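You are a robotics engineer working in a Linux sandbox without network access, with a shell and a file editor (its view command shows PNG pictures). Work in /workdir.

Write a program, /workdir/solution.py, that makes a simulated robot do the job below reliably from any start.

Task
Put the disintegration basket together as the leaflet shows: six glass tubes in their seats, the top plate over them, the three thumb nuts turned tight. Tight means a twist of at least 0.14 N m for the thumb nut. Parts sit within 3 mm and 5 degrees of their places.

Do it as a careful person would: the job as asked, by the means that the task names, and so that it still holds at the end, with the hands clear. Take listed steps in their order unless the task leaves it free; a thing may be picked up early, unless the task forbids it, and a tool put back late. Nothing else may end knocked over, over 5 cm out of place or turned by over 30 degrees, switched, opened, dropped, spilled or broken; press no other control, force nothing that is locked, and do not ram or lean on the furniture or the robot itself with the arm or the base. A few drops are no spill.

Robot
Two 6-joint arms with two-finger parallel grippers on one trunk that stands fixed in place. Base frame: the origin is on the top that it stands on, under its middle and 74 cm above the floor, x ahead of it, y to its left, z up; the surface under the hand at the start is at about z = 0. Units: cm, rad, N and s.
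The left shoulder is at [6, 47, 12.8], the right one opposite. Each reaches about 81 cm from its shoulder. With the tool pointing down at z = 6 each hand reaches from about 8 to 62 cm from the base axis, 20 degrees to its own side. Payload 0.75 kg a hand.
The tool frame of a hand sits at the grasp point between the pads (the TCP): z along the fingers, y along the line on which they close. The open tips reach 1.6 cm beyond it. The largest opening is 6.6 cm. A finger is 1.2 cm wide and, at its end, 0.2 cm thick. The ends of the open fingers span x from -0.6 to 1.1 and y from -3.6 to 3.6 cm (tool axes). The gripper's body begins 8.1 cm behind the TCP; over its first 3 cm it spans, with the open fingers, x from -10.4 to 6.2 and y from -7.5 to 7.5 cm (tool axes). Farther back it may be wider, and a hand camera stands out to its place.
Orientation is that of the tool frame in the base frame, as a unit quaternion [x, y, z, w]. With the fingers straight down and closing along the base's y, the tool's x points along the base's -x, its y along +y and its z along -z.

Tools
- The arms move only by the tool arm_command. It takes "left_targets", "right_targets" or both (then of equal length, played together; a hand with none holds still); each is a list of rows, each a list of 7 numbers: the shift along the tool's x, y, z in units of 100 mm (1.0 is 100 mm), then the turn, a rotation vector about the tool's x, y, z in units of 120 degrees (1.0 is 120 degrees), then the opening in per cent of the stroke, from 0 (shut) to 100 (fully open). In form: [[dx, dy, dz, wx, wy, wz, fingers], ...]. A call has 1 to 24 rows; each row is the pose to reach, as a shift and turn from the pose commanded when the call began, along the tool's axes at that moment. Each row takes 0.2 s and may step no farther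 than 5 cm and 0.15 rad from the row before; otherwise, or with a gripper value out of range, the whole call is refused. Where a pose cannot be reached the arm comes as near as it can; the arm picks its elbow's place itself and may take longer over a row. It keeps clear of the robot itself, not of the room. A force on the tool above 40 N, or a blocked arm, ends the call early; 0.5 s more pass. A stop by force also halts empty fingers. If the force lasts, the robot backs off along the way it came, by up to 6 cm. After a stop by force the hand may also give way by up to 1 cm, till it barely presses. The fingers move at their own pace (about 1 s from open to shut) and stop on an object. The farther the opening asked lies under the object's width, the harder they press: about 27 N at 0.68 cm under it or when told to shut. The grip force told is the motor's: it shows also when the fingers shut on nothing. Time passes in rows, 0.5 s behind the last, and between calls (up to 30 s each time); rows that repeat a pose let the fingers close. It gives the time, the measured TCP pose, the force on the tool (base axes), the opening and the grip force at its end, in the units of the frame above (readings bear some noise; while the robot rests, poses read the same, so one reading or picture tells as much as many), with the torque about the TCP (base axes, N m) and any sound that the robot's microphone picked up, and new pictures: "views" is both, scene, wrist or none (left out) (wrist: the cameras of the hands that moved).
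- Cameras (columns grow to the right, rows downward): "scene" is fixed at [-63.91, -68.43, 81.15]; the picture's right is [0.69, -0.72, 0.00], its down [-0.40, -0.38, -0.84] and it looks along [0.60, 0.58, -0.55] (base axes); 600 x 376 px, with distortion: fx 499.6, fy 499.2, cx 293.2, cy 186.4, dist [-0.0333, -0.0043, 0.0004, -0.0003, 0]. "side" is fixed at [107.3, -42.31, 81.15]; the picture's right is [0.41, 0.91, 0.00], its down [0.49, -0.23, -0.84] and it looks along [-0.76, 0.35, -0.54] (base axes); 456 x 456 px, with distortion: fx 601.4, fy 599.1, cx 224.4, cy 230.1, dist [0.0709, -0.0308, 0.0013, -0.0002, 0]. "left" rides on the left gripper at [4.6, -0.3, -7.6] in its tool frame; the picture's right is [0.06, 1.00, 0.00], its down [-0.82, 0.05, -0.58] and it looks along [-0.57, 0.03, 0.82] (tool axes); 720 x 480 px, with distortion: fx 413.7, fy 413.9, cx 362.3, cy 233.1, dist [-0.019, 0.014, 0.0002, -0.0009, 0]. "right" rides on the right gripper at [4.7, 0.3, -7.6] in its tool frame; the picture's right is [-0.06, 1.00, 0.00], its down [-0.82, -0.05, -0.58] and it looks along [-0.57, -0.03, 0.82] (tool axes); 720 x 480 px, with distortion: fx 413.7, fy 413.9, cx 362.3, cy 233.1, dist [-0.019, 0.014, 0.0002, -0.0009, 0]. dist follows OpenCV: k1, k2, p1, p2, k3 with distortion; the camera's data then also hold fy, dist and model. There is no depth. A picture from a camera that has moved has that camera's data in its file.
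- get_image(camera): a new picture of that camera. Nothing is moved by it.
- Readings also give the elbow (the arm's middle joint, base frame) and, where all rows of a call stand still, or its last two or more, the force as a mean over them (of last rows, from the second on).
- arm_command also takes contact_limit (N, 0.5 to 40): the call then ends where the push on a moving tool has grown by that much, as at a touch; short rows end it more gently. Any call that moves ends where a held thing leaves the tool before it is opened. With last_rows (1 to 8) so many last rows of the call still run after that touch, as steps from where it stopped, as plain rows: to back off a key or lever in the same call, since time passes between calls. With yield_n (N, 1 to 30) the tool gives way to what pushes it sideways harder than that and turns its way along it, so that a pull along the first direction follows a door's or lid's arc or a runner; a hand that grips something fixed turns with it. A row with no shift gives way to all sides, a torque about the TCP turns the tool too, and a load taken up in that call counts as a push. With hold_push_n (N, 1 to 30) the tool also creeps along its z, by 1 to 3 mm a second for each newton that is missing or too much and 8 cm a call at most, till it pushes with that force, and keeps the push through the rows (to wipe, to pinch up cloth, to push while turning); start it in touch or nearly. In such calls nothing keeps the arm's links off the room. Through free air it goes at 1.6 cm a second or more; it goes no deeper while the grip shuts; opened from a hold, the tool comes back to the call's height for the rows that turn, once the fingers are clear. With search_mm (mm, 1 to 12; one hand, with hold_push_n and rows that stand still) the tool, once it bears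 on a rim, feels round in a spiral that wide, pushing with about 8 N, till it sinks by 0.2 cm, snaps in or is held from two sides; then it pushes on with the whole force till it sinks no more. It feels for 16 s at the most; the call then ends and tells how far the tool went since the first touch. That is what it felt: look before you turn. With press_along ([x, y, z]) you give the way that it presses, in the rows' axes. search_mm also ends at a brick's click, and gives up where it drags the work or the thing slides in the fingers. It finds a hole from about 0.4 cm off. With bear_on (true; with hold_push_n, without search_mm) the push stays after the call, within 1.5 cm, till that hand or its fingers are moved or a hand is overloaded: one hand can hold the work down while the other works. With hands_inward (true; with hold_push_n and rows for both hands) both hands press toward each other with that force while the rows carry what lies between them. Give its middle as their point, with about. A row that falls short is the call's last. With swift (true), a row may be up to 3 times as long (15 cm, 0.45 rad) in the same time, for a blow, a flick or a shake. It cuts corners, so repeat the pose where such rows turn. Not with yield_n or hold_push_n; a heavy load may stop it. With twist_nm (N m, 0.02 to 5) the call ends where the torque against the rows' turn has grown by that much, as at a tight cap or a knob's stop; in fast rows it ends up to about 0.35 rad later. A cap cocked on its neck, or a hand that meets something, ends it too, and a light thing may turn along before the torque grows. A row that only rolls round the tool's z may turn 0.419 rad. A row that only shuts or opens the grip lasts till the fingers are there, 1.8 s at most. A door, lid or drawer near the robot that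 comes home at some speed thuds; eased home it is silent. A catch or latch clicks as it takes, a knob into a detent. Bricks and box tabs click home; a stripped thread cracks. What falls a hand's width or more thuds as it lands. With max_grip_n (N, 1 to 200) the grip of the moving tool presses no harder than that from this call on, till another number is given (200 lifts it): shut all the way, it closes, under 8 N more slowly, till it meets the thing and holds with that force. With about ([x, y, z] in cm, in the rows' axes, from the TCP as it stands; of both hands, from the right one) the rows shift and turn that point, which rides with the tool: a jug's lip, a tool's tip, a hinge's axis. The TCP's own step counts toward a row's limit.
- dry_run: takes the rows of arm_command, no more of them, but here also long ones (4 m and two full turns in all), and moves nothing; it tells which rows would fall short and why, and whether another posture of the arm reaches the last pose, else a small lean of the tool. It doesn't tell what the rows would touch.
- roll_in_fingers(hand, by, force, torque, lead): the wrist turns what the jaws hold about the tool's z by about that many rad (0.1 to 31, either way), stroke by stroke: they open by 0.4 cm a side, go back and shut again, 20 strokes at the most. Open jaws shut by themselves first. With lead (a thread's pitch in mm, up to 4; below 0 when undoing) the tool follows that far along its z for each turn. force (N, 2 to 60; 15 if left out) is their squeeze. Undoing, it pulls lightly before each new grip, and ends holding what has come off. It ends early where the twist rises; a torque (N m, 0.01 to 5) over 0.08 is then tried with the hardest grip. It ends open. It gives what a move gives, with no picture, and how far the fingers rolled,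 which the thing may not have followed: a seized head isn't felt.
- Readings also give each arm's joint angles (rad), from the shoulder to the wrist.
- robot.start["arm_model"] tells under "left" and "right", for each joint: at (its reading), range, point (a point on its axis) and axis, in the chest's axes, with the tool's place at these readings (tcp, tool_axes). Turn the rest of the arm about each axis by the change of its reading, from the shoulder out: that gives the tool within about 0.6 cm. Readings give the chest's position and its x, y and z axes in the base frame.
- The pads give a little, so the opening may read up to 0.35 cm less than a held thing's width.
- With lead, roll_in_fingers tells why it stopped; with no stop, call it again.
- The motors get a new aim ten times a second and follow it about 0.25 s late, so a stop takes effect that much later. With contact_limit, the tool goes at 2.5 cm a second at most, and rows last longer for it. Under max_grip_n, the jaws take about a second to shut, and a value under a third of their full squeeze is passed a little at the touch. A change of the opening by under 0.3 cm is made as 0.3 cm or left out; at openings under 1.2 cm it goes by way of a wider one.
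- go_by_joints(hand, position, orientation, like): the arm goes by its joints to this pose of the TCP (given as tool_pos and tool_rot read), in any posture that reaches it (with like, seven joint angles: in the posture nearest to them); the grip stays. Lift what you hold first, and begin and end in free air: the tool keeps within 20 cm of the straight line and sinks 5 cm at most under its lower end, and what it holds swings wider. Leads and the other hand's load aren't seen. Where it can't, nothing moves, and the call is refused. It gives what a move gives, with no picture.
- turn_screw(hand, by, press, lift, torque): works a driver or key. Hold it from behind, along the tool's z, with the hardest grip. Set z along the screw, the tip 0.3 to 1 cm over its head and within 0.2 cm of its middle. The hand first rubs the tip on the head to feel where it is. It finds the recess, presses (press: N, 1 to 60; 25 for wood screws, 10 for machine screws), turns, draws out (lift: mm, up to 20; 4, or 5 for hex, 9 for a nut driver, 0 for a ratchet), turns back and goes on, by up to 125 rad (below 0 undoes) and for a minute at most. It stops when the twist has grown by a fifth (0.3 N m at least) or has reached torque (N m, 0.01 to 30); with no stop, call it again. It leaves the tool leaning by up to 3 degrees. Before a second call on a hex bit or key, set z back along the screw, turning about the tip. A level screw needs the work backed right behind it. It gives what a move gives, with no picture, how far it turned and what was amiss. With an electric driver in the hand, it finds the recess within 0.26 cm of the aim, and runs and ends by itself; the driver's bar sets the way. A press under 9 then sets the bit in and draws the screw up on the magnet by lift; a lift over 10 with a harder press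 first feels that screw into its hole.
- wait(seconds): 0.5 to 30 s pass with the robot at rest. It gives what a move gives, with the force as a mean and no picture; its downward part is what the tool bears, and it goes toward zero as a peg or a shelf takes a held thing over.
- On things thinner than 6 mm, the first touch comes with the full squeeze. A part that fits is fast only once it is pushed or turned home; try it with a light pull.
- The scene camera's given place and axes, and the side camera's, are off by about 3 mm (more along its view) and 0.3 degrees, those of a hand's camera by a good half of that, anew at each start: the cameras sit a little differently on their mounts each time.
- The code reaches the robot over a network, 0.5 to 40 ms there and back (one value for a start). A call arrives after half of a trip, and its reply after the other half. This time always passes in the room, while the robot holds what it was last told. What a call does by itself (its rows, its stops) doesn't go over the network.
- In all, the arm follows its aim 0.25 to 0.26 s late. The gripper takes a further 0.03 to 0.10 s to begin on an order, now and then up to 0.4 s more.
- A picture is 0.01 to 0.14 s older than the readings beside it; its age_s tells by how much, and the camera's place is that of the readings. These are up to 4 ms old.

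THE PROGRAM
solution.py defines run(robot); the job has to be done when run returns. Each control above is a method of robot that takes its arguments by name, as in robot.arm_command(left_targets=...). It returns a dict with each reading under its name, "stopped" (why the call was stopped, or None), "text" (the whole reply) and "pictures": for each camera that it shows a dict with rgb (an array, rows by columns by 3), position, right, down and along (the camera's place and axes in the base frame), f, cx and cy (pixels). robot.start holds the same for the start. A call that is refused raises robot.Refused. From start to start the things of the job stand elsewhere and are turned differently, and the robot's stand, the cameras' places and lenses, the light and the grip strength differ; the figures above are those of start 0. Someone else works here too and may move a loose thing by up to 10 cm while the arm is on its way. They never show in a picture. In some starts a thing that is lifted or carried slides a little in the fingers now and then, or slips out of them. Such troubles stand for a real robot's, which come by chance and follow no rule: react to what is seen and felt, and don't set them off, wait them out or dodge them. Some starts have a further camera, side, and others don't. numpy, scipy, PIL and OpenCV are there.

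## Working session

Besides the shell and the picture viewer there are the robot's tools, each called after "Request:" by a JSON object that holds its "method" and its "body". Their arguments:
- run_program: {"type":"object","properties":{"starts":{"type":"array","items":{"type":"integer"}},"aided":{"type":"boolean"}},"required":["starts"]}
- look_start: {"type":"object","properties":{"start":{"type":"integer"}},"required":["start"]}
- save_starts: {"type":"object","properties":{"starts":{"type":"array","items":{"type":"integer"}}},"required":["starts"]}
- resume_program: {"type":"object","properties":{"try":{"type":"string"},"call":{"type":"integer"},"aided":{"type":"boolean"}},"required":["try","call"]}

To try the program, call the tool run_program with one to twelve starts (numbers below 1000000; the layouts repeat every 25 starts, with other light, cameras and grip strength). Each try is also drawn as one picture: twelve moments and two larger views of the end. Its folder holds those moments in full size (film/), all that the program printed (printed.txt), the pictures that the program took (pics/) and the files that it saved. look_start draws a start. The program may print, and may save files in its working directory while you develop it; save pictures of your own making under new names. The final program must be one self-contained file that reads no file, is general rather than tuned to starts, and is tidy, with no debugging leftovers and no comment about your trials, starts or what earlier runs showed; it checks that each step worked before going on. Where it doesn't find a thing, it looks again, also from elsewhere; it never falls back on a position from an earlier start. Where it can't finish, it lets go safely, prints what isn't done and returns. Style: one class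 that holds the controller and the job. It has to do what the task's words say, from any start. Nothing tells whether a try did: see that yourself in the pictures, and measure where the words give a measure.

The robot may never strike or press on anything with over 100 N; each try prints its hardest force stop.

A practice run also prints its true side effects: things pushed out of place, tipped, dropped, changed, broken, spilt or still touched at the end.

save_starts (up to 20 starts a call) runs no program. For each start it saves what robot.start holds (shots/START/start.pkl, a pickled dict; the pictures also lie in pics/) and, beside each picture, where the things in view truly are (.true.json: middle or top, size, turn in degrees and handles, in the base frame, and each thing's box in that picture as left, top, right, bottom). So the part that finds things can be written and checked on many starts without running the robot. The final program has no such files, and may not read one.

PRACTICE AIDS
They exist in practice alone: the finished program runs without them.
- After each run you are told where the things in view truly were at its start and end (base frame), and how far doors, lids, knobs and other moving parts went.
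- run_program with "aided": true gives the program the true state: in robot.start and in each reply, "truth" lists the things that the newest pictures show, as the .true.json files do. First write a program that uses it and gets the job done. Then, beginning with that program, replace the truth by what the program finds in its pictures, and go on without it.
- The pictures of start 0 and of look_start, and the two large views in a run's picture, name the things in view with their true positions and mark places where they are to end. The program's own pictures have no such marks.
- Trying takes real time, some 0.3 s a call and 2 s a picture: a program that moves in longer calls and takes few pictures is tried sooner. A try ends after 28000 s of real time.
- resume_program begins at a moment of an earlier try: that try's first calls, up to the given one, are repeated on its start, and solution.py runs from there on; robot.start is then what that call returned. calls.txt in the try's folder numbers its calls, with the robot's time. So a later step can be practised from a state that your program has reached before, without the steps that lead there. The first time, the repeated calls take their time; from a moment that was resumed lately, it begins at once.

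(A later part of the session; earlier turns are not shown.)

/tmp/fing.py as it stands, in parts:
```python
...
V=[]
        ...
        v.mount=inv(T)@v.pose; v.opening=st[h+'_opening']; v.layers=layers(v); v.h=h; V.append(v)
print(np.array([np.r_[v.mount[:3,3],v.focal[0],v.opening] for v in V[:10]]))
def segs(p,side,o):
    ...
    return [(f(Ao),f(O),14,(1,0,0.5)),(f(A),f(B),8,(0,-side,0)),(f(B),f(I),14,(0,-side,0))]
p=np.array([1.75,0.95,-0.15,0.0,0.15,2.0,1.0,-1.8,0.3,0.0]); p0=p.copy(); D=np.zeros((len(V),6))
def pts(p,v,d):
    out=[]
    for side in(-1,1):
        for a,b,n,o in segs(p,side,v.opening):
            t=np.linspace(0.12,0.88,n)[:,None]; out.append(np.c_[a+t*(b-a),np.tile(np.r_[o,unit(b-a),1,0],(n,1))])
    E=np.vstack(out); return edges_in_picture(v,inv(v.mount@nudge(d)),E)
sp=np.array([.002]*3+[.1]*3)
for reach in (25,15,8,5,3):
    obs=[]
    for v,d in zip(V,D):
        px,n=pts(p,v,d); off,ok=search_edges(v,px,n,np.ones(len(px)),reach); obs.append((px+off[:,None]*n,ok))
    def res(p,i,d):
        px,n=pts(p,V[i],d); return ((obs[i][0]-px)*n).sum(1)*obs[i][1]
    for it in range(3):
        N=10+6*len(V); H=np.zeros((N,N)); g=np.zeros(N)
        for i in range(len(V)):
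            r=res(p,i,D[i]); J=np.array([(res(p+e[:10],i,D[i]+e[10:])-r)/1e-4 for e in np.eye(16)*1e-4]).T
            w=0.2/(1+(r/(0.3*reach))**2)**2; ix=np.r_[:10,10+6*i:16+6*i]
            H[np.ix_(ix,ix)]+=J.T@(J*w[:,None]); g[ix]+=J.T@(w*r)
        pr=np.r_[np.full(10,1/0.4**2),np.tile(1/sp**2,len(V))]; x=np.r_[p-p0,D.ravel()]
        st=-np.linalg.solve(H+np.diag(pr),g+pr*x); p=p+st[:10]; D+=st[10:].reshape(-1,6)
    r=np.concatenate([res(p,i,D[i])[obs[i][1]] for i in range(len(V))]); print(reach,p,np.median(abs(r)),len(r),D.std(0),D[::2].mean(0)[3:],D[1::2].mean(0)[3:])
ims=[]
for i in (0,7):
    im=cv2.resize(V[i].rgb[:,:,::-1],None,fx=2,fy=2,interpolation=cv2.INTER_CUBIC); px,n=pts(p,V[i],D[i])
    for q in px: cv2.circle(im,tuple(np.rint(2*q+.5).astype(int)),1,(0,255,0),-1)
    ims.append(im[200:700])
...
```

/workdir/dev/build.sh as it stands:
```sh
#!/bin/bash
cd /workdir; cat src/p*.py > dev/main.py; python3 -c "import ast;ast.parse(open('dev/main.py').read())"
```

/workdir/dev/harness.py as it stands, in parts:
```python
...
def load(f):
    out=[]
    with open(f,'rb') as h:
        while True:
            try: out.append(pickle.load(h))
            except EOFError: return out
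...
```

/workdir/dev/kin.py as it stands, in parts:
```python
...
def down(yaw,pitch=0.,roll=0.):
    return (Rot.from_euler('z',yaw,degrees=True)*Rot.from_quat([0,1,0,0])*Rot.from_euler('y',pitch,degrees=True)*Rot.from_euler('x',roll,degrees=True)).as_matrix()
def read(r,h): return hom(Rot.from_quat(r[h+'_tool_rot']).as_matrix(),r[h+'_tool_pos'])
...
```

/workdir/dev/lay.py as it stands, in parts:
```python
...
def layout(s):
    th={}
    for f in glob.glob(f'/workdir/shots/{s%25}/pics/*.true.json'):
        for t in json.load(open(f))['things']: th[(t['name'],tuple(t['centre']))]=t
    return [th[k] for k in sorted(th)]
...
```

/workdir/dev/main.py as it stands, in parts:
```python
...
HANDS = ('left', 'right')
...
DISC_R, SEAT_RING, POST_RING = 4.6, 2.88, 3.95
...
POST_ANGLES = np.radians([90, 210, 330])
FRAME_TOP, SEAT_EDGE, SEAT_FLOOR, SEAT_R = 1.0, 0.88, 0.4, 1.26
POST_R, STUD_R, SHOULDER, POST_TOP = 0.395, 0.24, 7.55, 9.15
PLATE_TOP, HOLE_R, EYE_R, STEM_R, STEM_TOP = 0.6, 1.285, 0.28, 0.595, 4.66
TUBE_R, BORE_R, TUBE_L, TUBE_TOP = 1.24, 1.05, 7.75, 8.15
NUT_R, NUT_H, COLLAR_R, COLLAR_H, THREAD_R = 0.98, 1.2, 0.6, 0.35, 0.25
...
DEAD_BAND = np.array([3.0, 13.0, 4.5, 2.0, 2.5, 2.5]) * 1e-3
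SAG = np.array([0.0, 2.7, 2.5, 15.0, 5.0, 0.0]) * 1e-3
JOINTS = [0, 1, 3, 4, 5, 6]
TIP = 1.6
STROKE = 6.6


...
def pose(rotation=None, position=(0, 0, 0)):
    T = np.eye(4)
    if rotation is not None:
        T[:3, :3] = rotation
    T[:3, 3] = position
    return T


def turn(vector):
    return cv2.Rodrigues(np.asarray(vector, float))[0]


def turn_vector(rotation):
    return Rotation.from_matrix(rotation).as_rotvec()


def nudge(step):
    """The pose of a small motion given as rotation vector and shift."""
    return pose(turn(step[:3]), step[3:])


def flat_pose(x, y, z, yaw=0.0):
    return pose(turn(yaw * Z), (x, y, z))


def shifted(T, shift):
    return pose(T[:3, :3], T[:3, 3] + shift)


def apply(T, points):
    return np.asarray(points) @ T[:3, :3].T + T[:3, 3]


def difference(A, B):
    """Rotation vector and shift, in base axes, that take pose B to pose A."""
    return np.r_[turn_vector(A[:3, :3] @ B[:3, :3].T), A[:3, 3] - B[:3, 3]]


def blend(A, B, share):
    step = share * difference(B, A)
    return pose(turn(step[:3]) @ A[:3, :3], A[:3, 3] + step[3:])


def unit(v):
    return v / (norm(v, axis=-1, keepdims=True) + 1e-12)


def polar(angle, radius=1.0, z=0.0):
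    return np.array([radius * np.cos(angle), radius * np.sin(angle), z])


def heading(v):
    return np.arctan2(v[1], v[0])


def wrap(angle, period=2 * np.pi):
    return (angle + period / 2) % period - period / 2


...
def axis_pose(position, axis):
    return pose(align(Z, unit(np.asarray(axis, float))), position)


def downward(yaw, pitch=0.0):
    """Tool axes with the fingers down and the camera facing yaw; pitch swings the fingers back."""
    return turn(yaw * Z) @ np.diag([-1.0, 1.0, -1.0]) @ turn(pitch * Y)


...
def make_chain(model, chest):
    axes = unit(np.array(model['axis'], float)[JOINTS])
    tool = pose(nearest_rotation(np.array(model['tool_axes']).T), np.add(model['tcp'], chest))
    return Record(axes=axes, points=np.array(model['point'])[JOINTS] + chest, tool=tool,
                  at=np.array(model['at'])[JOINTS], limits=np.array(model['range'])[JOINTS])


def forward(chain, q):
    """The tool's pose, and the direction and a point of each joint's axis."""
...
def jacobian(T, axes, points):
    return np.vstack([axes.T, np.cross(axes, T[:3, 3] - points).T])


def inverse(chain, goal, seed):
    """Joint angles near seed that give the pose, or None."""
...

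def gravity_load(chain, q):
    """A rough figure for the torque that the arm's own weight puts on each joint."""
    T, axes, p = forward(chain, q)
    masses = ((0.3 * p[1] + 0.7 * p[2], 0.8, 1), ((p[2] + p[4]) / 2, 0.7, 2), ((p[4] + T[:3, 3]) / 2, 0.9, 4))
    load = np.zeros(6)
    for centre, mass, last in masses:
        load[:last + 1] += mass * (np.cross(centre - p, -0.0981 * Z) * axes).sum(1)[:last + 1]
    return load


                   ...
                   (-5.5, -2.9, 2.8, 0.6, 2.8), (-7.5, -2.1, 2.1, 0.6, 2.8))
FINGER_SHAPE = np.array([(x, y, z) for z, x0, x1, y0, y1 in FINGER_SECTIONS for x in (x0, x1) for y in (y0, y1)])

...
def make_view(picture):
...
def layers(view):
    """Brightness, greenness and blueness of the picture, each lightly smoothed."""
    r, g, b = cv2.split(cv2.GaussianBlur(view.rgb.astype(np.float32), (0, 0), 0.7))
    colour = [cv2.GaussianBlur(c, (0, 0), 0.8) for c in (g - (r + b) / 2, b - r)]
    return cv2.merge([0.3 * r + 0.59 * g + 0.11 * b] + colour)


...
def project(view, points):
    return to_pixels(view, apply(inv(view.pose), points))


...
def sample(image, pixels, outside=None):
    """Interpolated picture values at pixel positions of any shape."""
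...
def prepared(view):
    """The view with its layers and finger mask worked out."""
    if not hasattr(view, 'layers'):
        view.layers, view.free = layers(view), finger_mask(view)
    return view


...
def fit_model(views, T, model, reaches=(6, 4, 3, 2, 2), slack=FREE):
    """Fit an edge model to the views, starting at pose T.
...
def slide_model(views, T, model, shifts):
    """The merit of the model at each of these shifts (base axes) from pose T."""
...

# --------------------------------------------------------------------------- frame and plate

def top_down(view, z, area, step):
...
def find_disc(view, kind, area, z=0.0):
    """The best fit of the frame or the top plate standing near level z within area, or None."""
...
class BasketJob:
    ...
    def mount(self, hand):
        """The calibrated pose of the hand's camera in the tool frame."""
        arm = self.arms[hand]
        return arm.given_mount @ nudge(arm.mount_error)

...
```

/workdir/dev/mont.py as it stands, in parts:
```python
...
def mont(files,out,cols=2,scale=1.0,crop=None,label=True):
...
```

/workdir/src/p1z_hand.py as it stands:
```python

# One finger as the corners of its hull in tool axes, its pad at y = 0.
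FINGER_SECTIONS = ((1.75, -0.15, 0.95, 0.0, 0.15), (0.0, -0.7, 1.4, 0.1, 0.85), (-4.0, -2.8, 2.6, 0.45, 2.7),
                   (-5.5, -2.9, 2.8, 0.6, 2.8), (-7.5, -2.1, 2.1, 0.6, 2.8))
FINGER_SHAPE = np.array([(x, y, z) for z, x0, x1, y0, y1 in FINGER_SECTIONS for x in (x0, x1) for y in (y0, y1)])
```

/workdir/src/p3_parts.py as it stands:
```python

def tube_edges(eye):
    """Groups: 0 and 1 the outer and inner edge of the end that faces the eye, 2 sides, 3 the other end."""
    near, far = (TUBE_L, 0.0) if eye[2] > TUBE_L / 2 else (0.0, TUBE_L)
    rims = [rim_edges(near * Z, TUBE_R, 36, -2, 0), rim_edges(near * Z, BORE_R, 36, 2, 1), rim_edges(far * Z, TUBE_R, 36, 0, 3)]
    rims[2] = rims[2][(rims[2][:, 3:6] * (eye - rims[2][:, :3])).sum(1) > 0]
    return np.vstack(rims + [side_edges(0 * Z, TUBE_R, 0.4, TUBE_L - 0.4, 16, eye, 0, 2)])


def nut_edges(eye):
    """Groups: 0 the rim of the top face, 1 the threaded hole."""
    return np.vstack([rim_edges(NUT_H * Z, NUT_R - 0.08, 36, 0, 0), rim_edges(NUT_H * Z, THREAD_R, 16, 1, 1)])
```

View /workdir/v/a.png

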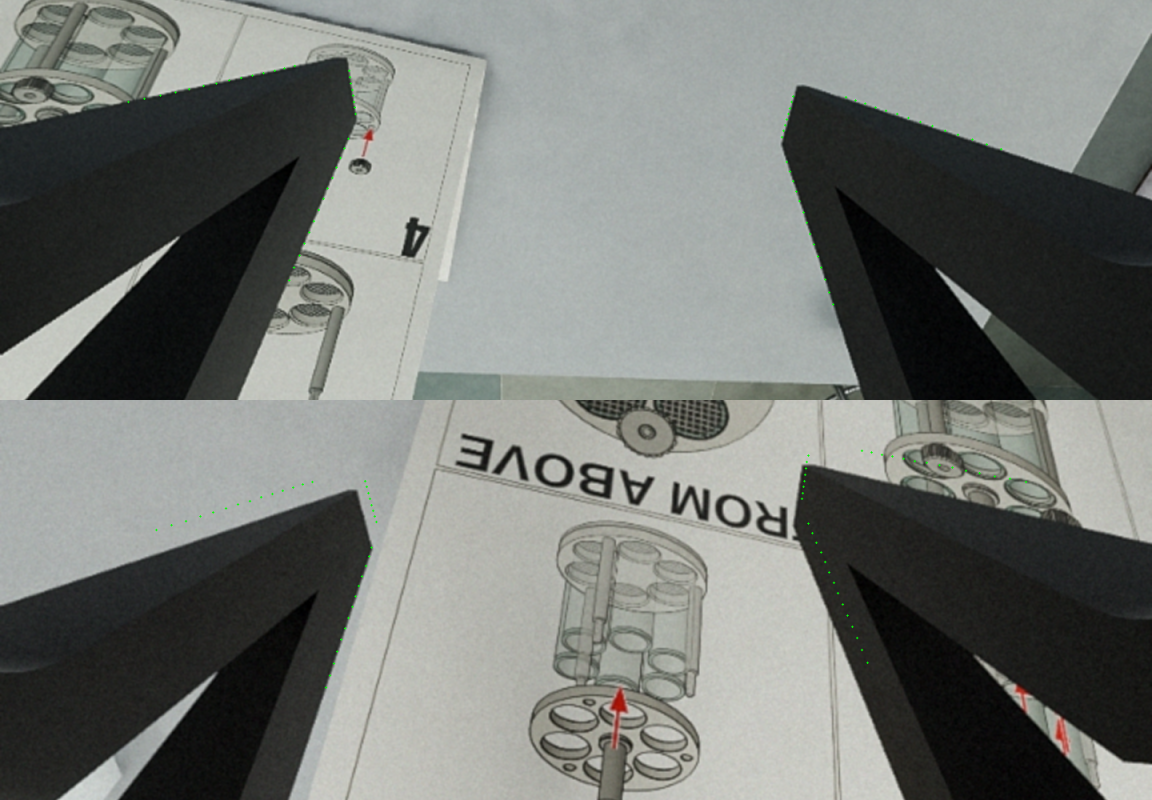

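```bash
cd /workdir && python3 - <<'E'
s=open('/tmp/fing.py').read()
s=s.replace("print(np.array([np.r_[v.mount[:3,3],v.focal[0],v.opening] for v in V[:10]]))","""for i,v in enumerate(V): v.id=i
for f,idx in (('009',(0,6,7,13,14,20,21,27)),('010',(0,1,10,11)),('012',(0,1,2)),('015',(1,6,9,12))):
    W=pickle.load(open(f'runs/{f}_start18/views.pkl','rb'))
    for i in idx:
        v=W[i]; v.id=36+(v.hand=='right'); v.mount=V[v.id].mount; v.layers=layers(v); V.append(v)
print([v.opening for v in V[50:]])""")
s=s.replace("D=np.zeros((len(V),6))","D=np.zeros((50,6))")
s=s.replace("for reach in (25,15,8,5,3):","""p=np.array([1.7,0.95,-0.1,0.0,0.2,1.9,1.3,-1.3,0.2,0.0]); p0=p.copy()
def coarse():
  G=np.array(list(itertools.product(*[np.arange(-.45,.46,.05)]*3)))
  for v in V[:50]:
    best=[]
    im=cv2.GaussianBlur(np.log(v.layers[...,0]+20),(0,0),1.5)
    px,n=pts(p,v,np.zeros(6)); J=np.array([(pts(p,v,np.r_[0,0,0,e*.1])[0]-px)/.1 for e in np.eye(3)])
    P=px+np.einsum('gk,kij->gij',G,J); m=np.clip(sample(im,P+3*n)-sample(im,P-3*n),-.3,0.7).mean(1)-0.02*(G**2).sum(1)/.1
    D[v.id,3:]=G[m.argmax()]
for reach in (0,15,8,0,8,5,3):
    if reach==0: coarse(); continue""")
s=s.replace("for v,d in zip(V,D):\n        px,n=pts(p,v,d)","for v in V:\n        px,n=pts(p,v,D[v.id])")
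s=s.replace("N=10+6*len(V)","N=310").replace("r=res(p,i,D[i]); J=np.array([(res(p+e[:10],i,D[i]+e[10:])","k=V[i].id; r=res(p,i,D[k]); J=np.array([(res(p+e[:10],i,D[k]+e[10:])").replace("10+6*i:16+6*i","10+6*k:16+6*k").replace("1/sp**2,len(V)","1/sp**2,50")
s=s.replace("res(p,i,D[i])[obs","res(p,i,D[V[i].id])[obs").replace("for i in (0,7):","print(D[36:38],[round(np.median(abs(res(p,i,D[V[i].id]))),1) for i in range(len(V))])\nfor i in (7,51):").replace("pts(p,V[i],D[i])\n    for q","pts(p,V[i],D[V[i].id])\n    for q")
s=s.replace("np.full(10,1/0.4**2)","np.full(10,1/0.15**2)")
open('/tmp/fing.py','w').write(s)
E
python3 /tmp/fing.py | sed 's/np.float64//g'
```

```text
[3.99, 3.17, 3.99, 3.17, 3.96, 3.23, 3.93, 3.23, 6.6, 3.3, 2.97, 2.97, 3.66, 3.66, 3.66, 2.81, 2.81, 2.77, 2.84]
15 [ 1.622  0.825 -0.154 -0.001  0.239  1.589  1.676 -1.449  0.355  0.001] 0.1958997998977864 4968 [0.    0.001 0.001 0.103 0.123 0.201] [ 0.039 -0.037  0.057] [ 0.011  0.03  -0.064]
8 [ 1.612  0.83  -0.151 -0.002  0.232  1.584  1.693 -1.444  0.354  0.013] 0.18838879143011628 4967 [0.    0.    0.001 0.103 0.123 0.2  ] [ 0.04  -0.037  0.057] [ 0.01   0.03  -0.063]
8 [ 1.612  0.83  -0.15  -0.002  0.234  1.584  1.691 -1.446  0.355  0.013] 0.18789652143741548 4968 [0.    0.    0.001 0.103 0.123 0.199] [ 0.04  -0.037  0.056] [ 0.01   0.03  -0.063]
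5 [ 1.61   0.83  -0.15  -0.002  0.235  1.585  1.688 -1.444  0.354  0.012] 0.1932316755226529 4966 [0.    0.    0.001 0.103 0.123 0.196] [ 0.04  -0.036  0.056] [ 0.01   0.029 -0.062]
3 [ 1.599  0.833 -0.148 -0.002  0.23   1.59   1.667 -1.44   0.354  0.013] 0.20471635828953358 4959 [0.    0.    0.001 0.101 0.119 0.169] [ 0.038 -0.032  0.043] [ 0.005  0.025 -0.049]
[[ 0.001  0.    -0.001  0.014 -0.076  0.039]
 [ 0.001  0.001  0.003  0.179 -0.059  0.014]] [(0.2), (0.2), (0.2), (0.2), (0.4), (0.5), (0.4), (0.2), (0.1), (0.1), (0.3), (0.2), (0.2), (0.2), (0.4), (0.5), (0.2), (0.1), (0.2), (0.2), (0.3), (0.1), (0.4), (1.4), (0.6), (0.2), (0.4), (0.2), (0.6), (0.2), (0.2), (0.2), (0.1), (0.2), (0.2), (0.1), (0.1), (0.1), (0.2), (0.2), (0.2), (0.2), (0.2), (0.3), (0.3), (0.5), (0.2), (0.2), (0.5), (0.4), (0.2), (0.2), (0.3), (0.1), (0.2), (0.1), (0.1), (0.3), (0.1), (0.1), (0.1), (0.1), (0.2), (0.2), (0.2), (0.1), (0.2), (0.2), (0.3)]
```

```bash
cd /workdir && cat > /tmp/m.py <<'E'
import sys; sys.path.insert(0,'/workdir/dev')
from main import *; from mont import mont; import lay,pickle
for n in ('label tape roll','lens wipe box'):
    print(n,[(s,)+tuple(round(c) for c in t['centre'][:2]) for s in range(25) for t in lay.layout(s) if t['name']==n],[t['size'] for t in lay.layout(0) if t['name']==n])
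ims=[]
for s,c in ((0,'side'),(2,'scene'),(5,'scene'),(9,'scene')):
    st=pickle.load(open(f'shots/{s}/start.pkl','rb')); v=make_view(st['pictures'][c]); im=v.rgb[:,:,::-1].copy(); print(v.pose[:3,3])
    for z in range(0,70,5):
        p=project(v,np.array([0,0,z])); cv2.circle(im,tuple(int(x) for x in p),2,(0,255,255),-1)
    ims.append(im)
mont(ims,'v/a.png',2,1.0)
E
python3 /tmp/m.py
```

```text
label tape roll [(4, 59, 49), (5, 64, 54), (20, 59, 49), (22, 64, 54), (23, 59, 49), (24, 59, 49)] []
lens wipe box [(11, 64, -56)] []
[107.3  -42.31  81.15]
[-34.18  56.77  79.9 ]
[-36.32 -42.38  79.67]
[-35.24 -51.6   70.61]
```

View /workdir/v/a.png

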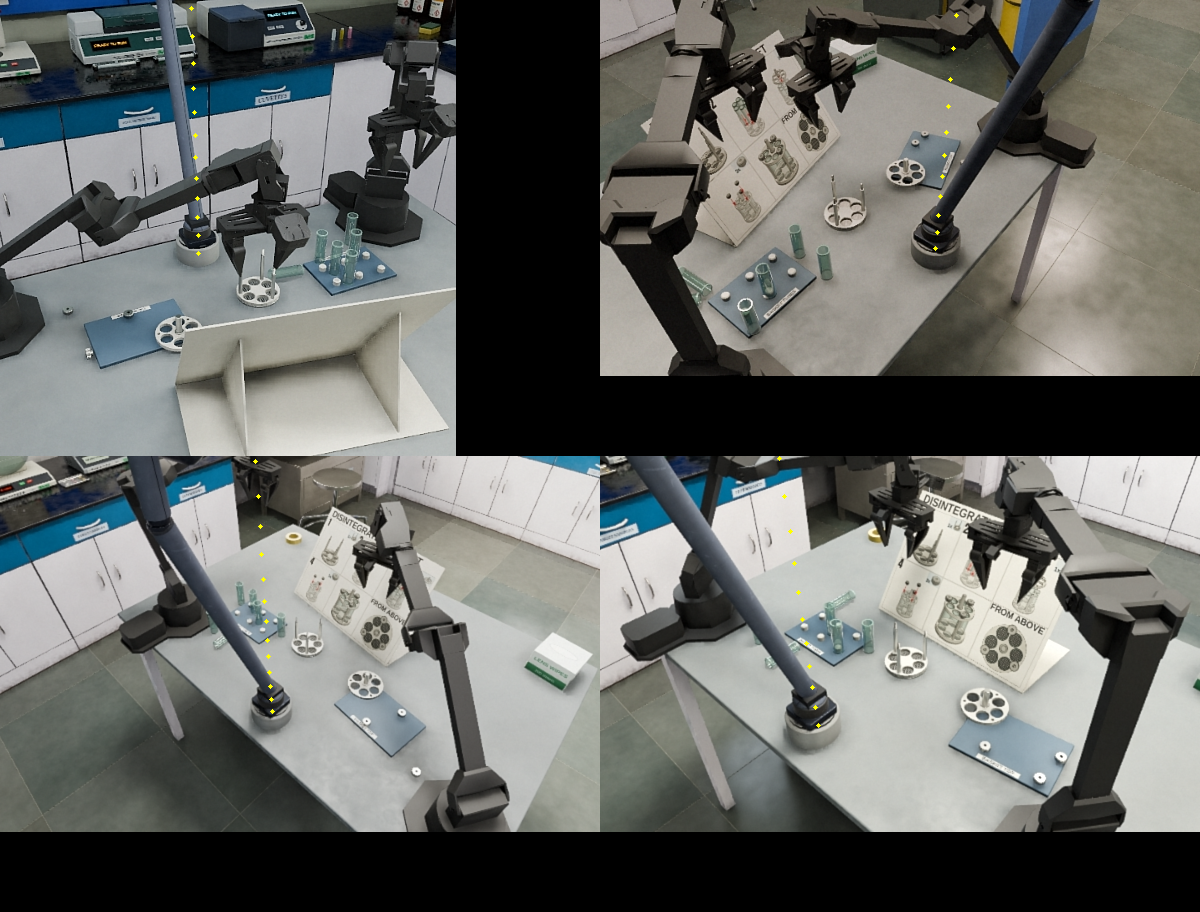

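```bash
cd /workdir && cp -r src /tmp/src_old && cp dev/main.py dev/oldmain.py && git init -q . 2>/dev/null; python3 - <<'E'
s=open('src/p1_geometry.py').read()
s=s.replace("TIP = 1.6\nSTROKE = 6.6\n","TIP, PAD_X, STROKE = 1.6, 0.35, 6.6\n")
s=s.replace('''    return Record(axes=axes, points=np.array(model['point'])[JOINTS] + chest, tool=tool,
                  at=np.array(model['at'])[JOINTS], limits=np.array(model['range'])[JOINTS])
''','''    points = np.array(model['point'])[JOINTS] + chest
    return Record(axes=axes, points=points, tool=tool, at=np.array(model['at'])[JOINTS],
                  limits=np.array(model['range'])[JOINTS], wrist=apply(inv(tool), points[4]),
                  upper=norm(points[2] - points[1]), fore=norm(points[4] - points[2]))
''')
s=s.replace('''def gravity_load(''','''def angle_about(axis, a, b):
    """The turn about axis that takes direction a nearest to direction b."""
    return np.arctan2(np.cross(a, b) @ axis, a @ b - (a @ axis) * (b @ axis))


def reach_angles(chain, wrist):
    """Heading and rise of the upper arm, and the elbow's bend, that put the wrist there; None if too far."""
    way = wrist - chain.points[1]
    a, b, d = chain.upper, chain.fore, norm(way)
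    if not 8 < d < a + b:
        return None
    rise = np.arcsin(way[2] / d) + np.arccos((a * a + d * d - b * b) / (2 * a * d))
    return np.array([heading(way), -rise, np.arccos((d * d - a * a - b * b) / (2 * a * b))])


def posture(chain, goal):
    """Joint angles, good to a few mrad, that give the pose with the elbow up and the wrist bent down."""
    angles = reach_angles(chain, apply(goal, chain.wrist))
    if angles is None:
        return None
    q = np.r_[wrap(chain.at[:3] + angles - reach_angles(chain, chain.points[4])), 0, 0, 0]
    T, axes, _ = forward(chain, q)
    q[3] = angle_about(axes[3], np.cross(axes[4], axes[3]), goal[:3, 2])
    q[4] = np.arccos(np.clip(T[:3, 2] @ goal[:3, 2], -1, 1))
    bent = turn(q[3] * axes[3]) @ turn(q[4] * axes[4])
    q[5] = angle_about(goal[:3, 2], bent @ T[:3, 0], goal[:3, 0])
    return q


def gravity_load(''')
open('src/p1_geometry.py','w').write(s)
E
rm src/p1z_hand.py; git mv 2>/dev/null; mv src/p2_vision.py src/p3_vision.py; mv src/p3_parts.py src/p4_parts.py
cat > src/p2_space.py <<'E'

# ------------------------------------------------------------------------------------- space
# A solid is a row: the inverse of its pose (12 numbers), its half sizes, and 1 if it is round about z.

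def block(T, low, high, round_=False):
    low, high = np.asarray(low, float), np.asarray(high, float)
    return np.r_[inv(T @ pose(None, (low + high) / 2))[:3].ravel(), (high - low) / 2, round_]


def cylinder(T, radius, low, high):
    return block(T, (-radius, -radius, low), (radius, radius, high), True)


def rod(a, b, radius):
    return cylinder(axis_pose(a, np.subtract(b, a)), radius, -radius / 2, norm(np.subtract(b, a)) + radius / 2)


def distances(points, solids):
    """The signed distance from each point to the nearest solid."""
    nearest = np.full(len(points), 99.0)
    low, high = points.min(0), points.max(0)
    for solid in solids:
        M, half = solid[:12].reshape(3, 4), solid[12:15]
        centre = -M[:, 3] @ M[:, :3]
        if (np.maximum(low - centre, centre - high) - np.abs(M[:, :3].T) @ half).max() > 6:
            continue
        p = np.abs(points @ M[:, :3].T + M[:, 3])
        gaps = np.c_[np.hypot(p[:, 0], p[:, 1]) - half[0], p[:, 2] - half[2]] if solid[15] else p - half
        outside = np.maximum(gaps, 0)
        nearest = np.minimum(nearest, np.sqrt((outside * outside).sum(1)) + np.minimum(gaps.max(1), 0))
    return nearest


def box_surface(low, high, spacing):
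    grid = np.array(list(itertools.product(*(np.linspace(a, b, int((b - a) / spacing) + 2) for a, b in zip(low, high)))))
    return grid[(np.isclose(grid, low) | np.isclose(grid, high)).any(1)]


def cylinder_surface(radius, low, high, spacing=1.2):
    return np.array([polar(a, radius, z) for z in np.linspace(low, high, int((high - low) / spacing) + 2)
                     for a in np.linspace(0, 2 * np.pi, max(6, int(6.3 * radius / spacing)), endpoint=False)])


# The hand in tool axes. A finger is a row of sections (z, least and most x, inner and outer y).
FINGER_SECTIONS = np.array([(TIP, -0.15, 0.85, 0.0, 0.25), (-2.0, -1.5, 1.65, 0.3, 1.7), (-4.0, -2.8, 2.6, 0.45, 2.7),
                            (-5.5, -2.9, 2.8, 0.6, 2.8), (-7.5, -2.1, 2.1, 0.6, 2.8)])
HAND_BLOCKS = (((-3.2, -7.5, -11), (2.6, 7.5, -7.4)), ((2.6, -1.2, -10), (6.2, 1.2, -7.2)),
               ((-12, -2.6, -14), (-3.2, 2.6, -8.6)), ((-4, -4, -23), (4, 4, -11)))


def finger_points(heights):
    """Points round one finger, its pad at y = 0, at these heights along the tool."""
    sections = np.array([np.interp(-heights, -FINGER_SECTIONS[:, 0], column) for column in FINGER_SECTIONS.T]).T
    return np.array([(x, y, z) for z, x0, x1, y0, y1 in sections for x in (x0, (x0 + x1) / 2, x1) for y in (y0, y1)])


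FINGER_HULL = finger_points(FINGER_SECTIONS[:, 0])
FINGER_SKIN = finger_points(np.array([TIP, 1.1, 0.6, 0.0, -0.7, -1.4, -2.1, -3.0, -4.0, -5.5, -7.0]))
BODY_SKIN = np.vstack([box_surface(low, high, 2.4) for low, high in HAND_BLOCKS])


def hand_points(opening):
    """Points on the hand in tool axes; the fourth column is the room that each of them needs."""
    fingers = np.vstack([(FINGER_SKIN + (0, opening / 2, 0)) * (1, side, 1) for side in (-1, 1)])
    return np.vstack([np.c_[fingers, 0.12 + 0.08 * (TIP - fingers[:, 2])], np.c_[BODY_SKIN, np.full(len(BODY_SKIN), 1.0)]])


def arm_solids(chain, q, opening):
    T, _, points = forward(chain, q)
    fingers = [block(T, (x0, -y1 - opening / 2, z), (x1, y1 + opening / 2, above[0]))
               for above, (z, x0, x1, _, y1) in zip(FINGER_SECTIONS, FINGER_SECTIONS[1:])]
    return (fingers + [block(T, low, high) for low, high in HAND_BLOCKS]
            + [rod(points[1], points[2], 6.0), rod(points[2], points[4], 4.0)])


TABLE = block(pose(), (-200, -200, -20), (200, 200, 0))
MAST = [cylinder(pose(), 5.5, 0, 12.5), rod((0, 0, 11), (-16, 0, 55), 3.0)]
LEAFLET_WIDTH, LEAFLET_LENGTH, LEAFLET_LEAN = 42.0, 30.5, np.radians(30)


def leaflet_face(foot):
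    """The pose of the leaflet's face (z up along it) from that of the middle of its lower edge."""
    return foot @ pose(turn(LEAFLET_LEAN * Y))


def leaflet_solids(foot, width=LEAFLET_WIDTH):
    return [block(leaflet_face(foot), (-0.3, -width / 2, 0), (12, width / 2, LEAFLET_LENGTH))]


def part_solids(part):
    T = part.pose
    if part.kind == 'tube':
        return [cylinder(T, TUBE_R, 0, TUBE_L)]
    if part.kind == 'nut':
        return [cylinder(T, NUT_R, 0, NUT_H)]
    if part.kind == 'plate':
        return [cylinder(T, DISC_R, 0, PLATE_TOP), cylinder(T, STEM_R, 0, STEM_TOP)]
    posts = [T @ pose(None, polar(a, POST_RING)) for a in POST_ANGLES]
    return ([cylinder(T, DISC_R, 0, FRAME_TOP)] + [cylinder(P, POST_R, 0, SHOULDER) for P in posts]
            + [cylinder(P, STUD_R, 0, POST_TOP) for P in posts])


PART_SKIN = {'tube': cylinder_surface(TUBE_R, 0, TUBE_L), 'nut': cylinder_surface(NUT_R, 0, NUT_H),
             'plate': np.vstack([cylinder_surface(r, 0, 0.1) for r in (DISC_R, 3.0, 1.5)]),
             'frame': cylinder_surface(DISC_R, 0.3, FRAME_TOP)}

E
sed -i 's/FINGER_SHAPE/FINGER_HULL/' src/p3_vision.py
cat > src/p5_control.py <<'E'

class Trouble(Exception):
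    """A step did not work and has to be tried afresh."""


class BasketJob:
    """The controller of both arms, and the job."""

    def __init__(self, robot):
        self.robot = robot
        start = robot.start
        self.arms = {}
        for hand in HANDS:
            chain = make_chain(start['arm_model'][hand], np.array(start['chest position']))
            seen = make_view(start['pictures'][hand] if hand in start['pictures']
                             else robot.get_image(camera=hand)['pictures'][hand])
            self.arms[hand] = Record(
                chain=chain, q=chain.at.copy(), bias=np.zeros(6), fingers=STROKE, load=None, in_step=False,
                given_mount=inv(chain.tool) @ seen.pose, offsets=np.zeros(6), mount_error=np.zeros(6), tip_seen=None)
        self.note(start)
        for arm in self.arms.values():
            arm.aim = arm.q - SAG * gravity_load(arm.chain, arm.q)
        self.random = np.random.default_rng(0)
        self.frame = None
        self.parts = []
        self.boards = []
        self.leaflet = leaflet_solids(flat_pose(30, 0, 0), 64)
        self.unexplored = [block(pose(), (-12, -44, 0), (38, 44, 10))]

    # ------------------------------------------------------------------------------ the arms

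    def note(self, reply):
        """Take the readings of a reply."""
        for hand, arm in self.arms.items():
            q = np.array(reply[hand + '_joint angles'])[JOINTS]
            T, axes, points = forward(arm.chain, q)
            J = jacobian(T, axes, points)[3:]
            arm.q = q + J.T @ np.linalg.solve(J @ J.T + 100 * np.eye(3), reply[hand + '_tool_pos'] - T[:3, 3])
            arm.opening = reply[hand + '_opening']
            arm.force = np.array(reply[hand + '_contact_force'])
            arm.twist = -T[:3, 2] @ reply[hand + '_ft_torque']
        return reply

    def tool(self, hand, q=None):
        """The calibrated pose of the tool."""
        arm = self.arms[hand]
        return forward(arm.chain, (arm.q if q is None else q) + arm.offsets)[0]

    def mount(self, hand):
        """The calibrated pose of the hand's camera in the tool frame."""
        arm = self.arms[hand]
        return arm.given_mount @ nudge(arm.mount_error)

    def shoulder(self, hand):
        return self.arms[hand].chain.points[1]

    def outward(self, hand, point):
        """The heading from the arm's shoulder to the point."""
        return heading(np.asarray(point)[:2] - self.shoulder(hand)[:2])

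    def solve(self, hand, T, seed=None, spare=0.1):
        """Joint readings at which the tool has the pose T, with spare angle to limits and stretched joints, or None."""
        arm = self.arms[hand]
        q = posture(arm.chain, T) if seed is None else inverse(arm.chain, T, seed + arm.offsets)
        if q is None:
            return None
        q = q - arm.offsets
        low = np.maximum(arm.chain.limits[:, 0], (-9, -9, 0.2, -2.3, 0.2, -9))
        high = np.minimum(arm.chain.limits[:, 1], (9, 9, 9, 2.3, 9, 9))
        return q if (q > low + spare).all() and (q < high - spare).all() else None

    def line(self, hand, goal, step=1.0, start=None):
        """Joint readings along the straight way to goal, or None where the arm cannot follow it."""
        q = self.arms[hand].q if start is None else start
        begin = self.tool(hand, q)
        way = difference(goal, begin)
        count = int(max(norm(way[3:]) / step, norm(way[:3]) / 0.1)) + 1
        path = []
        for k in range(1, count + 1):
            ahead = self.solve(hand, blend(begin, goal, k / count), q, 0.0)
            if ahead is None or np.abs(ahead - q).max() > 0.6:
                return None
            path.append(q := ahead)
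        return path

    def sweep(self, hand, start, goal, step=3.0):
        """Joint readings along the straight way in joint space."""
        coarse = [self.tool(hand, start + s * (goal - start)) for s in np.linspace(0, 1, 7)]
        ways = np.array([difference(b, a) for a, b in zip(coarse, coarse[1:])])
        count = int(6 * max(norm(ways[:, 3:], axis=1).max() / step, norm(ways[:, :3], axis=1).max() / 0.125)) + 1
        return [start + (goal - start) * k / count for k in range(1, count + 1)]

    def resting_aim(self, hand, q):
        """The motors' aim that holds the arm at q with no friction at work."""
        arm = self.arms[hand]
        return q + arm.bias - SAG * gravity_load(arm.chain, q)

    def follow(self, hand, path, learn=True, **options):
        """Drive through a list of joint readings, leading each joint by its sag and friction."""
        arm = self.arms[hand]
        aims, q, aim = [], arm.q, arm.aim
        sense = np.zeros(6)
        for ahead in path:
            moving = np.abs(ahead - q) > 0.0007
            sense = np.where(moving, np.sign(ahead - q), sense)
            aim = np.where(sense != 0, self.resting_aim(hand, ahead) + sense * DEAD_BAND, aim)
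            aims.append(aim)
            q = np.where(moving, ahead, q)
        self.send(hand, aims + [aim], **options)
        if learn:
            arm.bias = np.clip(arm.bias + np.where(sense != 0, 0.6 * np.clip(path[-1] - arm.q, -0.03, 0.03), 0), -0.05, 0.05)

    def send(self, hand, aims, **options):
        """Send motor aims as rows of arm_command."""
        arm = self.arms[hand]
        begin = last = forward(arm.chain, arm.aim)[0]
        steps = []
        for aim in aims:
            goal = forward(arm.chain, aim)[0]
            way = difference(goal, last)
            count = int(max(norm(way[3:]) / 4.8, norm(way[:3]) / 0.145)) + 1
            steps += [blend(last, goal, k / count) for k in range(1, count + 1)]
            last = goal
        arm.aim = aims[-1]
        for first in range(0, len(steps), 24):
            moves = [inv(begin) @ T for T in steps[first:first + 24]]
            self.command(hand, [(M, arm.fingers) for M in moves], **options)
            begin = begin @ moves[-1]

    def command(self, hand, moves, **options):
        """One call of arm_command; each move is a pose in the tool frame and an opening."""
        arm = self.arms[hand]
        rows = [[*map(float, np.r_[M[:3, 3] / 10, turn_vector(M[:3, :3]) / np.radians(120), 100 * width / STROKE])]
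                for M, width in moves]
        try:
            stopped = self.note(self.robot.arm_command(**{hand + '_targets': rows}, **options))['stopped']
        except self.robot.Refused as refusal:
            stopped = str(refusal)
        if stopped:
            arm.aim, arm.in_step = arm.q.copy(), False
            raise Trouble(stopped)

    def jump(self, hand, q):
        """Go by joints to these readings; this also makes the motors' aim known exactly."""
        arm = self.arms[hand]
        aim = q - SAG * gravity_load(arm.chain, q) + np.sign(q - arm.q) * DEAD_BAND
        T = forward(arm.chain, aim)[0]
        try:
            reply = self.note(self.robot.go_by_joints(
                hand=hand, position=T[:3, 3].tolist(), orientation=Rotation.from_matrix(T[:3, :3]).as_quat().tolist(),
                like=np.insert(aim, 2, 0.0).tolist()))
        except self.robot.Refused:
            return
        arm.in_step = not reply['stopped']
        arm.aim, arm.bias = aim if arm.in_step else arm.q.copy(), np.zeros(6)

    def move(self, hand, goal, step=1.0, **options):
        """Move the tool straight to a pose."""
        path = self.line(hand, goal, step)
        if path is None:
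            raise Trouble('a pose is out of reach')
        self.follow(hand, path, **options)

    def settle(self, hand, goal, within=0.05, point=(0, 0, 0), height=0.15, tries=7):
        """Move to a pose and correct until the given point of the tool lies close to its place."""
        for _ in range(tries):
            now = self.tool(hand)
            miss = apply(goal, point) - apply(now, point)
            if norm(miss[:2]) < within and abs(miss[2]) < height and norm(difference(goal, now)[:3]) < 0.015:
                break
            self.move(hand, goal)
            within *= 1.1

    def grip(self, hand, width):
        """Set the fingers to a width, with the arm at ease so that it does not creep; gives the opening reached."""
        arm = self.arms[hand]
        self.send(hand, [self.resting_aim(hand, arm.q)])
        arm.fingers = float(np.clip(width, 0, STROKE))
        self.command(hand, [(np.eye(4), arm.fingers)] * 3)
        return arm.opening

    # ------------------------------------------------------------------------- keeping clear

    def obstacles(self, hand, skip=()):
        """The solids that this hand has to keep clear of, leaving out its load and the parts in skip."""
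        solids = [TABLE] + MAST + self.leaflet + self.unexplored + [solid for board in self.boards for solid in board]
        skip = [*skip] + [arm.load for arm in self.arms.values()]
        for part in self.parts:
            if not any(part is other for other in skip):
                solids += part_solids(part)
        for name, arm in self.arms.items():
            base = flat_pose(*self.shoulder(name)[:2], 0)
            solids += [cylinder(base, 11.0, 0, 2.5), cylinder(base, 7.5, 0, 16)]
            if name != hand:
                solids += arm_solids(arm.chain, arm.q + arm.offsets, arm.opening)
        return solids

    def skin(self, hand, opening=None, loaded=True):
        """The points of the hand and of its load, in tool axes, with the room that each needs."""
        arm = self.arms[hand]
        points = hand_points(max(arm.opening, arm.fingers) if opening is None else opening)
        if arm.load is None or not loaded:
            return points
        carried = apply(arm.load.held, PART_SKIN[arm.load.kind])
        return np.vstack([points, np.c_[carried, np.full(len(carried), 0.4)]])

    def room(self, hand, postures, skin, solids):
        """The least spare room that hand and forearm have in these postures."""
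        arm = self.arms[hand]
        points, needs = [], []
        for q in postures:
            T, _, joints = forward(arm.chain, q + arm.offsets)
            points += [apply(T, skin[:, :3]), np.linspace(joints[2], joints[4], 8)]
            needs += [skin[:, 3], np.full(8, 5.0)]
        return (distances(np.vstack(points), solids) - np.concatenate(needs)).min()

    def route(self, hand, goal):
        """A clear way to the posture goal as a list of joint readings, or None."""
        start = self.arms[hand].q
        skin, solids = self.skin(hand), self.obstacles(hand)
        ends = [min(0.5, self.room(hand, [q], skin, solids) - 0.1) for q in (start, goal)]

        def raised(q, height):
            T = self.tool(hand, q)
            inward = polar(self.outward(hand, T[:3, 3]), -1.0)
            tries = (self.solve(hand, shifted(T, height * (Z + back * inward)), q) for back in (0, 0.4, 0.8))
            return next((found for found in tries if found is not None), None)

        def detours():
            yield []
            for height in (4, 8, 13):
                first, last = raised(start, height), raised(goal, height)
                yield from ([first], [last], [first, last])
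            home = self.home(hand)
            yield from ([home], [raised(start, 6), home], [home, raised(goal, 6)], [raised(start, 8), home, raised(goal, 8)])
            for _ in range(25):
                middle = (start + goal + home) / 3 + self.random.normal(0, (0.3, 0.2, 0.2, 0.4, 0.2, 0.8))
                yield [raised(start, 5), self.solve(hand, self.tool(hand, middle), middle), raised(goal, 5)]

        for vias in detours():
            if any(via is None for via in vias):
                continue
            stops = [start, *vias, goal]
            legs = list(zip(stops, stops[1:]))
            needs = [min([0.5] + ends[:1] * (a is start) + ends[1:] * (b is goal)) for a, b in legs]
            if all(self.room(hand, self.sweep(hand, a, b, 1.5), skin, solids) >= need for (a, b), need in zip(legs, needs)):
                return [q for a, b in legs for q in self.sweep(hand, a, b) + [b]][:-1]
        return None

    def travel(self, hand, goal, opening=None):
        """Go to a posture round all that is known to stand in the way."""
        arm = self.arms[hand]
        if opening is not None:
            arm.fingers = opening
        path = None if goal is None else self.route(hand, goal)
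        if path is None:
            raise Trouble('there is no clear way for the arm')
        self.follow(hand, path)
        if not arm.in_step and self.room(hand, [goal], self.skin(hand), self.obstacles(hand)) > 1.0:
            self.jump(hand, goal)

    def home(self, hand):
        """The posture in which the arm waits, high over its own side."""
        shoulder = self.shoulder(hand)
        way = -np.sign(shoulder[1]) * 0.75
        return self.solve(hand, pose(downward(way), (*(shoulder + polar(way, 19))[:2], 27)))

    def park(self, hand):
        if np.abs(self.arms[hand].q - self.home(hand)).max() > 0.15:
            self.travel(hand, self.home(hand))

    def effort(self, hand, q):
        """How far the posture is from the present one and from easy ones."""
        return (0.3 * norm(q - self.arms[hand].q) + 0.3 * abs(q[3]) + 0.15 * abs(q[5])
                + 3 * max(0.6 - q[2], 0) + 3 * max(0.7 - q[4], 0))

E
cat > src/p6_seeing.py <<'E'
    # -------------------------------------------------------------------------------- looking

    def look(self, hand):
        """A new picture of the hand's camera, with the calibrated pose of the camera."""
        arm = self.arms[hand]
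        view = make_view(self.robot.get_image(camera=hand)['pictures'][hand])
        q = inverse(arm.chain, view.pose @ inv(arm.given_mount), arm.q)
        if q is not None:
            arm.q = q
        view.hand, view.q, view.opening = hand, arm.q.copy(), arm.opening
        return self.place_view(view)

    def place_view(self, view):
        view.mount = self.mount(view.hand)
        view.tool = self.tool(view.hand, view.q)
        view.pose = view.tool @ view.mount
        return view

    def viewpoint(self, hand, target, distance, yaw, pitch=0.0, angle=0.42):
        """The tool pose that shows target at this distance, angle away from the tool's z."""
        R = downward(yaw, pitch)
        sight = R @ (-np.sin(angle), 0, np.cos(angle))
        return pose(R, np.asarray(target) - distance * sight - R @ self.mount(hand)[:3, 3])

    def observe(self, hand, target, distance, swing=0.0, pitch=0.0, angle=0.42, opening=STROKE):
        """Take a picture of target from as near to the wished viewpoint as there is room; None if there is none."""
        arm = self.arms[hand]
        opening = None if arm.load else opening
        skin, solids = self.skin(hand, opening), self.obstacles(hand)
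        changes = itertools.product((0, 0.5, -0.5, 1.0, -1.0, 1.6, -1.6, 2.4, -2.4), (0, -0.2, 0.2, -0.4, 0.4, -0.65), (0, 3, 7))
        for turned, tipped, farther in sorted(changes, key=lambda c: abs(c[0]) + 2 * abs(c[1]) + 0.25 * c[2]):
            yaw = self.outward(hand, target) + swing + turned
            q = self.solve(hand, self.viewpoint(hand, target, distance + farther, yaw, pitch + tipped, angle), spare=0.15)
            if q is not None and self.room(hand, [q], skin, solids) > 0.7:
                self.travel(hand, q, opening)
                return self.look(hand)
        return None

    # --------------------------------------------------------------------------- calibration

    def calibrate(self):
        """Calibrate both arms on pictures of the frame, again if it has moved meanwhile."""
        for attempt in range(3):
            sightings = []
            for hand in HANDS:
                sightings += self.sight_frame(hand, sightings, 0.25 * attempt)
                self.park(hand)
            place, misfit = self.adjust_arms(sightings)
            if misfit < 1.3:
                break
        self.frame = Record(kind='frame', pose=place)
        self.parts.append(self.frame)

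    def sight_frame(self, hand, earlier, swing):
        """Fitted pictures of the frame from all round."""
        side = np.sign(self.shoulder(hand)[1])
        views, sightings = [], []
        guess = earlier[-1].pose if earlier else None
        for spot in ((20, 0, 1), (20, 8 * side, 1), (20, -8 * side, 1), (12, 0, 1), (28, 0, 1)):
            view = self.observe(hand, spot if guess is None else guess[:3, 3], 30, swing, 0.1)
            fit = view and find_disc(view, 'frame', (2, -24, 40, 24))
            if fit:
                break
        else:
            raise Trouble('the basket frame was not found')
        guess = fit.pose if guess is None else guess
        for turned, pitch, distance in ((0, 0, 23), (1.2, 0, 22), (0.6, -0.35, 24), (0, 0.3, 21), (-0.6, -0.35, 24),
                                        (-1.3, 0, 22), (0, -0.45, 27), None,)[:7] + ((None, 0, 0),):
            if fit:
                thirds = round(wrap(heading(guess[:3, 0]) - heading(fit.pose[:3, 0])) / (2 * np.pi / 3))
                fit = fit_model([view], fit.pose @ flat_pose(0, 0, 0, thirds * 2 * np.pi / 3), frame_edges, (2, 2))
                spread = inv(fit.information) + np.diag([0.0015] * 3 + [0.03] * 3) ** 2
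                sightings.append(Record(hand=hand, q=view.q, pose=fit.pose, seen=inv(view.pose) @ fit.pose,
                                        weight=np.linalg.cholesky(inv(spread)).T))
                views.append(view)
            if turned is not None:
                centre = sightings[-1].pose[:3, 3] * (1, 1, 0) + Z
                view = self.observe(hand, centre, distance, side * turned + swing, pitch, 0.45)
                fit = view and find_disc(view, 'frame', around(centre, 9))
        self.arms[hand].tip_seen = see_fingertips(views)
        return sightings

    def adjust_arms(self, sightings):
        """Find each arm's joint offsets and camera mount that make all sightings agree; gives the frame's pose."""
        guess = sightings[-1].pose
        spread = np.array([0.04, 0.015, 0.015, 0.06, 0.03, 0.05] + [0.003] * 3 + [0.15] * 3)

        def place(x):
            return flat_pose(guess[0, 3] + x[24], guess[1, 3] + x[25], 0, heading(guess[:3, 0]) + x[26])

        def misfit(x):
            out = []
            for k, (hand, arm) in enumerate(self.arms.items()):
                errors = x[12 * k:12 * k + 12]
                mount = arm.given_mount @ nudge(errors[6:])
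                for s in sightings:
                    if s.hand == hand:
                        seen = forward(arm.chain, s.q + errors[:6])[0] @ mount @ s.seen
                        out.append(s.weight @ difference(inv(seen) @ place(x), np.eye(4)))
                out.append(errors / spread)
                if arm.tip_seen is not None:
                    out.append((apply(mount, arm.tip_seen) - (PAD_X, 0, TIP)) / 0.01)
            return np.concatenate(out)

        scale = np.r_[spread, spread, 1, 1, 0.05]
        x = least_squares(misfit, np.zeros(27), x_scale=scale, max_nfev=5).x
        result = least_squares(misfit, x, x_scale=scale, loss='soft_l1', f_scale=2.0, max_nfev=5)
        for k, arm in enumerate(self.arms.values()):
            arm.offsets, arm.mount_error = result.x[12 * k:12 * k + 6], result.x[12 * k + 6:12 * k + 12]
        return place(result.x), np.sqrt(np.mean(result.fun ** 2))

E
python3 - <<'E'
s=open('/workdir/src/p6_seeing.py').read()
s=s.replace("(-1.3, 0, 22), (0, -0.45, 27), None,)[:7] + ((None, 0, 0),):","(-1.3, 0, 22), (0, -0.45, 27), (None, 0, 0)):")
open('/workdir/src/p6_seeing.py','w').write(s)
s=open('/workdir/src/p3_vision.py').read()
s=s.replace('''# --------------------------------------------------------------------------- frame and plate
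''','''def around(point, half):
    return point[0] - half, point[1] - half, point[0] + half, point[1] + half


def straight_edges(a, b, count, outward, polarity=0, group=0):
    a, b = np.asarray(a, float), np.asarray(b, float)
    points = a + ((np.arange(count) + 0.5) / count)[:, None] * (b - a)
    return np.c_[points, np.tile(np.r_[outward, unit(b - a), polarity, group], (count, 1))]


def see_fingertips(views):
    """Where the point between the fingertips lies in the camera's axes, from pictures with the fingers wide open."""
    outline = np.vstack([straight_edges((0.9, 0.38, 1.2), (1.5, 1.5, -1.6), 14, (1, 0, 0.5), 1),
                         straight_edges((0.73, 0, TIP), (-0.05, 0, TIP + 0.01), 8, -Y, 1),
                         straight_edges((-0.3, 0.04, 1.18), (-1.29, 0.31, -1.57), 14, -Y, 1)])
    outline[:, 1] += STROKE / 2
    outline = np.vstack([outline, outline * np.r_[np.tile((1, -1, 1), 3), 1, 1]])
    bare = [Record(**{**vars(prepared(v)), 'pose': v.mount, 'free': np.ones_like(v.free)}) for v in views]
    shifts = np.array(list(itertools.product(np.arange(-0.54, 0.55, 0.06), repeat=3)))
    start = pose(None, shifts[slide_model(bare[:4], pose(), lambda eye: outline, shifts).argmax()])
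    fit = fit_model(bare, start, lambda eye: outline, (6, 4, 2, 2), [0.0003] * 3 + [0.3] * 3)
    return apply(inv(bare[0].pose) @ fit.pose, (PAD_X, 0, TIP)) if fit.score > 0.6 else None


# --------------------------------------------------------------------------- frame and plate
''')
open('/workdir/src/p3_vision.py','w').write(s)
E
dev/build.sh; cat > /tmp/t.py <<'E'
import sys,time; sys.path.insert(0,'/workdir/dev')
from main import *; import pickle
np.set_printoptions(precision=3,suppress=True,linewidth=200)
class R: pass
for s in (0,7):
    R.start=pickle.load(open(f'shots/{s}/start.pkl','rb')); j=BasketJob(R); rng=np.random.default_rng(0)
    for h in HANDS:
        c=j.arms[h].chain; e=[];t=time.time()
        for k in range(200):
            q=rng.uniform([-2,-1,.4,-2,.3,-3],[2,1,2.6,2,2,3]); T=forward(c,q)[0]; p=posture(c,T)
            if p is not None: e.append(abs(difference(forward(c,p)[0],T)).max())
        print(h,len(e),np.percentile(e,[50,90,100]),(time.time()-t)/200,c.wrist,c.upper,c.fore)
        t=time.time(); print(j.home(h), j.room(h,[j.arms[h].q],j.skin(h),j.obstacles(h)),len(j.skin(h))); r=j.route(h,j.home(h)); print(r and len(r),time.time()-t)
V=pickle.load(open('runs/010_start18/views.pkl','rb')); v=V[0]; t=time.time(); p=see_fingertips([v]); print(apply(v.mount,p),time.time()-t)
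E
python3 /tmp/t.py
```

```text
left 200 [ 42.298  77.235 109.288] 0.000393298864364624 [ -0.008   0.    -19.971] 30.590045766556152 29.9983132859166
None 13.35903586450501 440Traceback (most recent call last):
  File "/tmp/t.py", line 13, in <module>
    t=time.time(); print(j.home(h), j.room(h,[j.arms[h].q],j.skin(h),j.obstacles(h)),len(j.skin(h))); r=j.route(h,j.home(h)); print(r and len(r),time.time()-t)
                                                                                                        ~~~~~~~^^^^^^^^^^^^^
  File "/workdir/dev/main.py", line 860, in route
    ends = [min(0.5, self.room(hand, [q], skin, solids) - 0.1) for q in (start, goal)]
                     ~~~~~~~~~^^^^^^^^^^^^^^^^^^^^^^^^^
  File "/workdir/dev/main.py", line 851, in room
    T, _, joints = forward(arm.chain, q + arm.offsets)
                                      ~~^~~~~~~~~~~~~
TypeError: unsupported operand type(s) for +: 'NoneType' and 'float'
```

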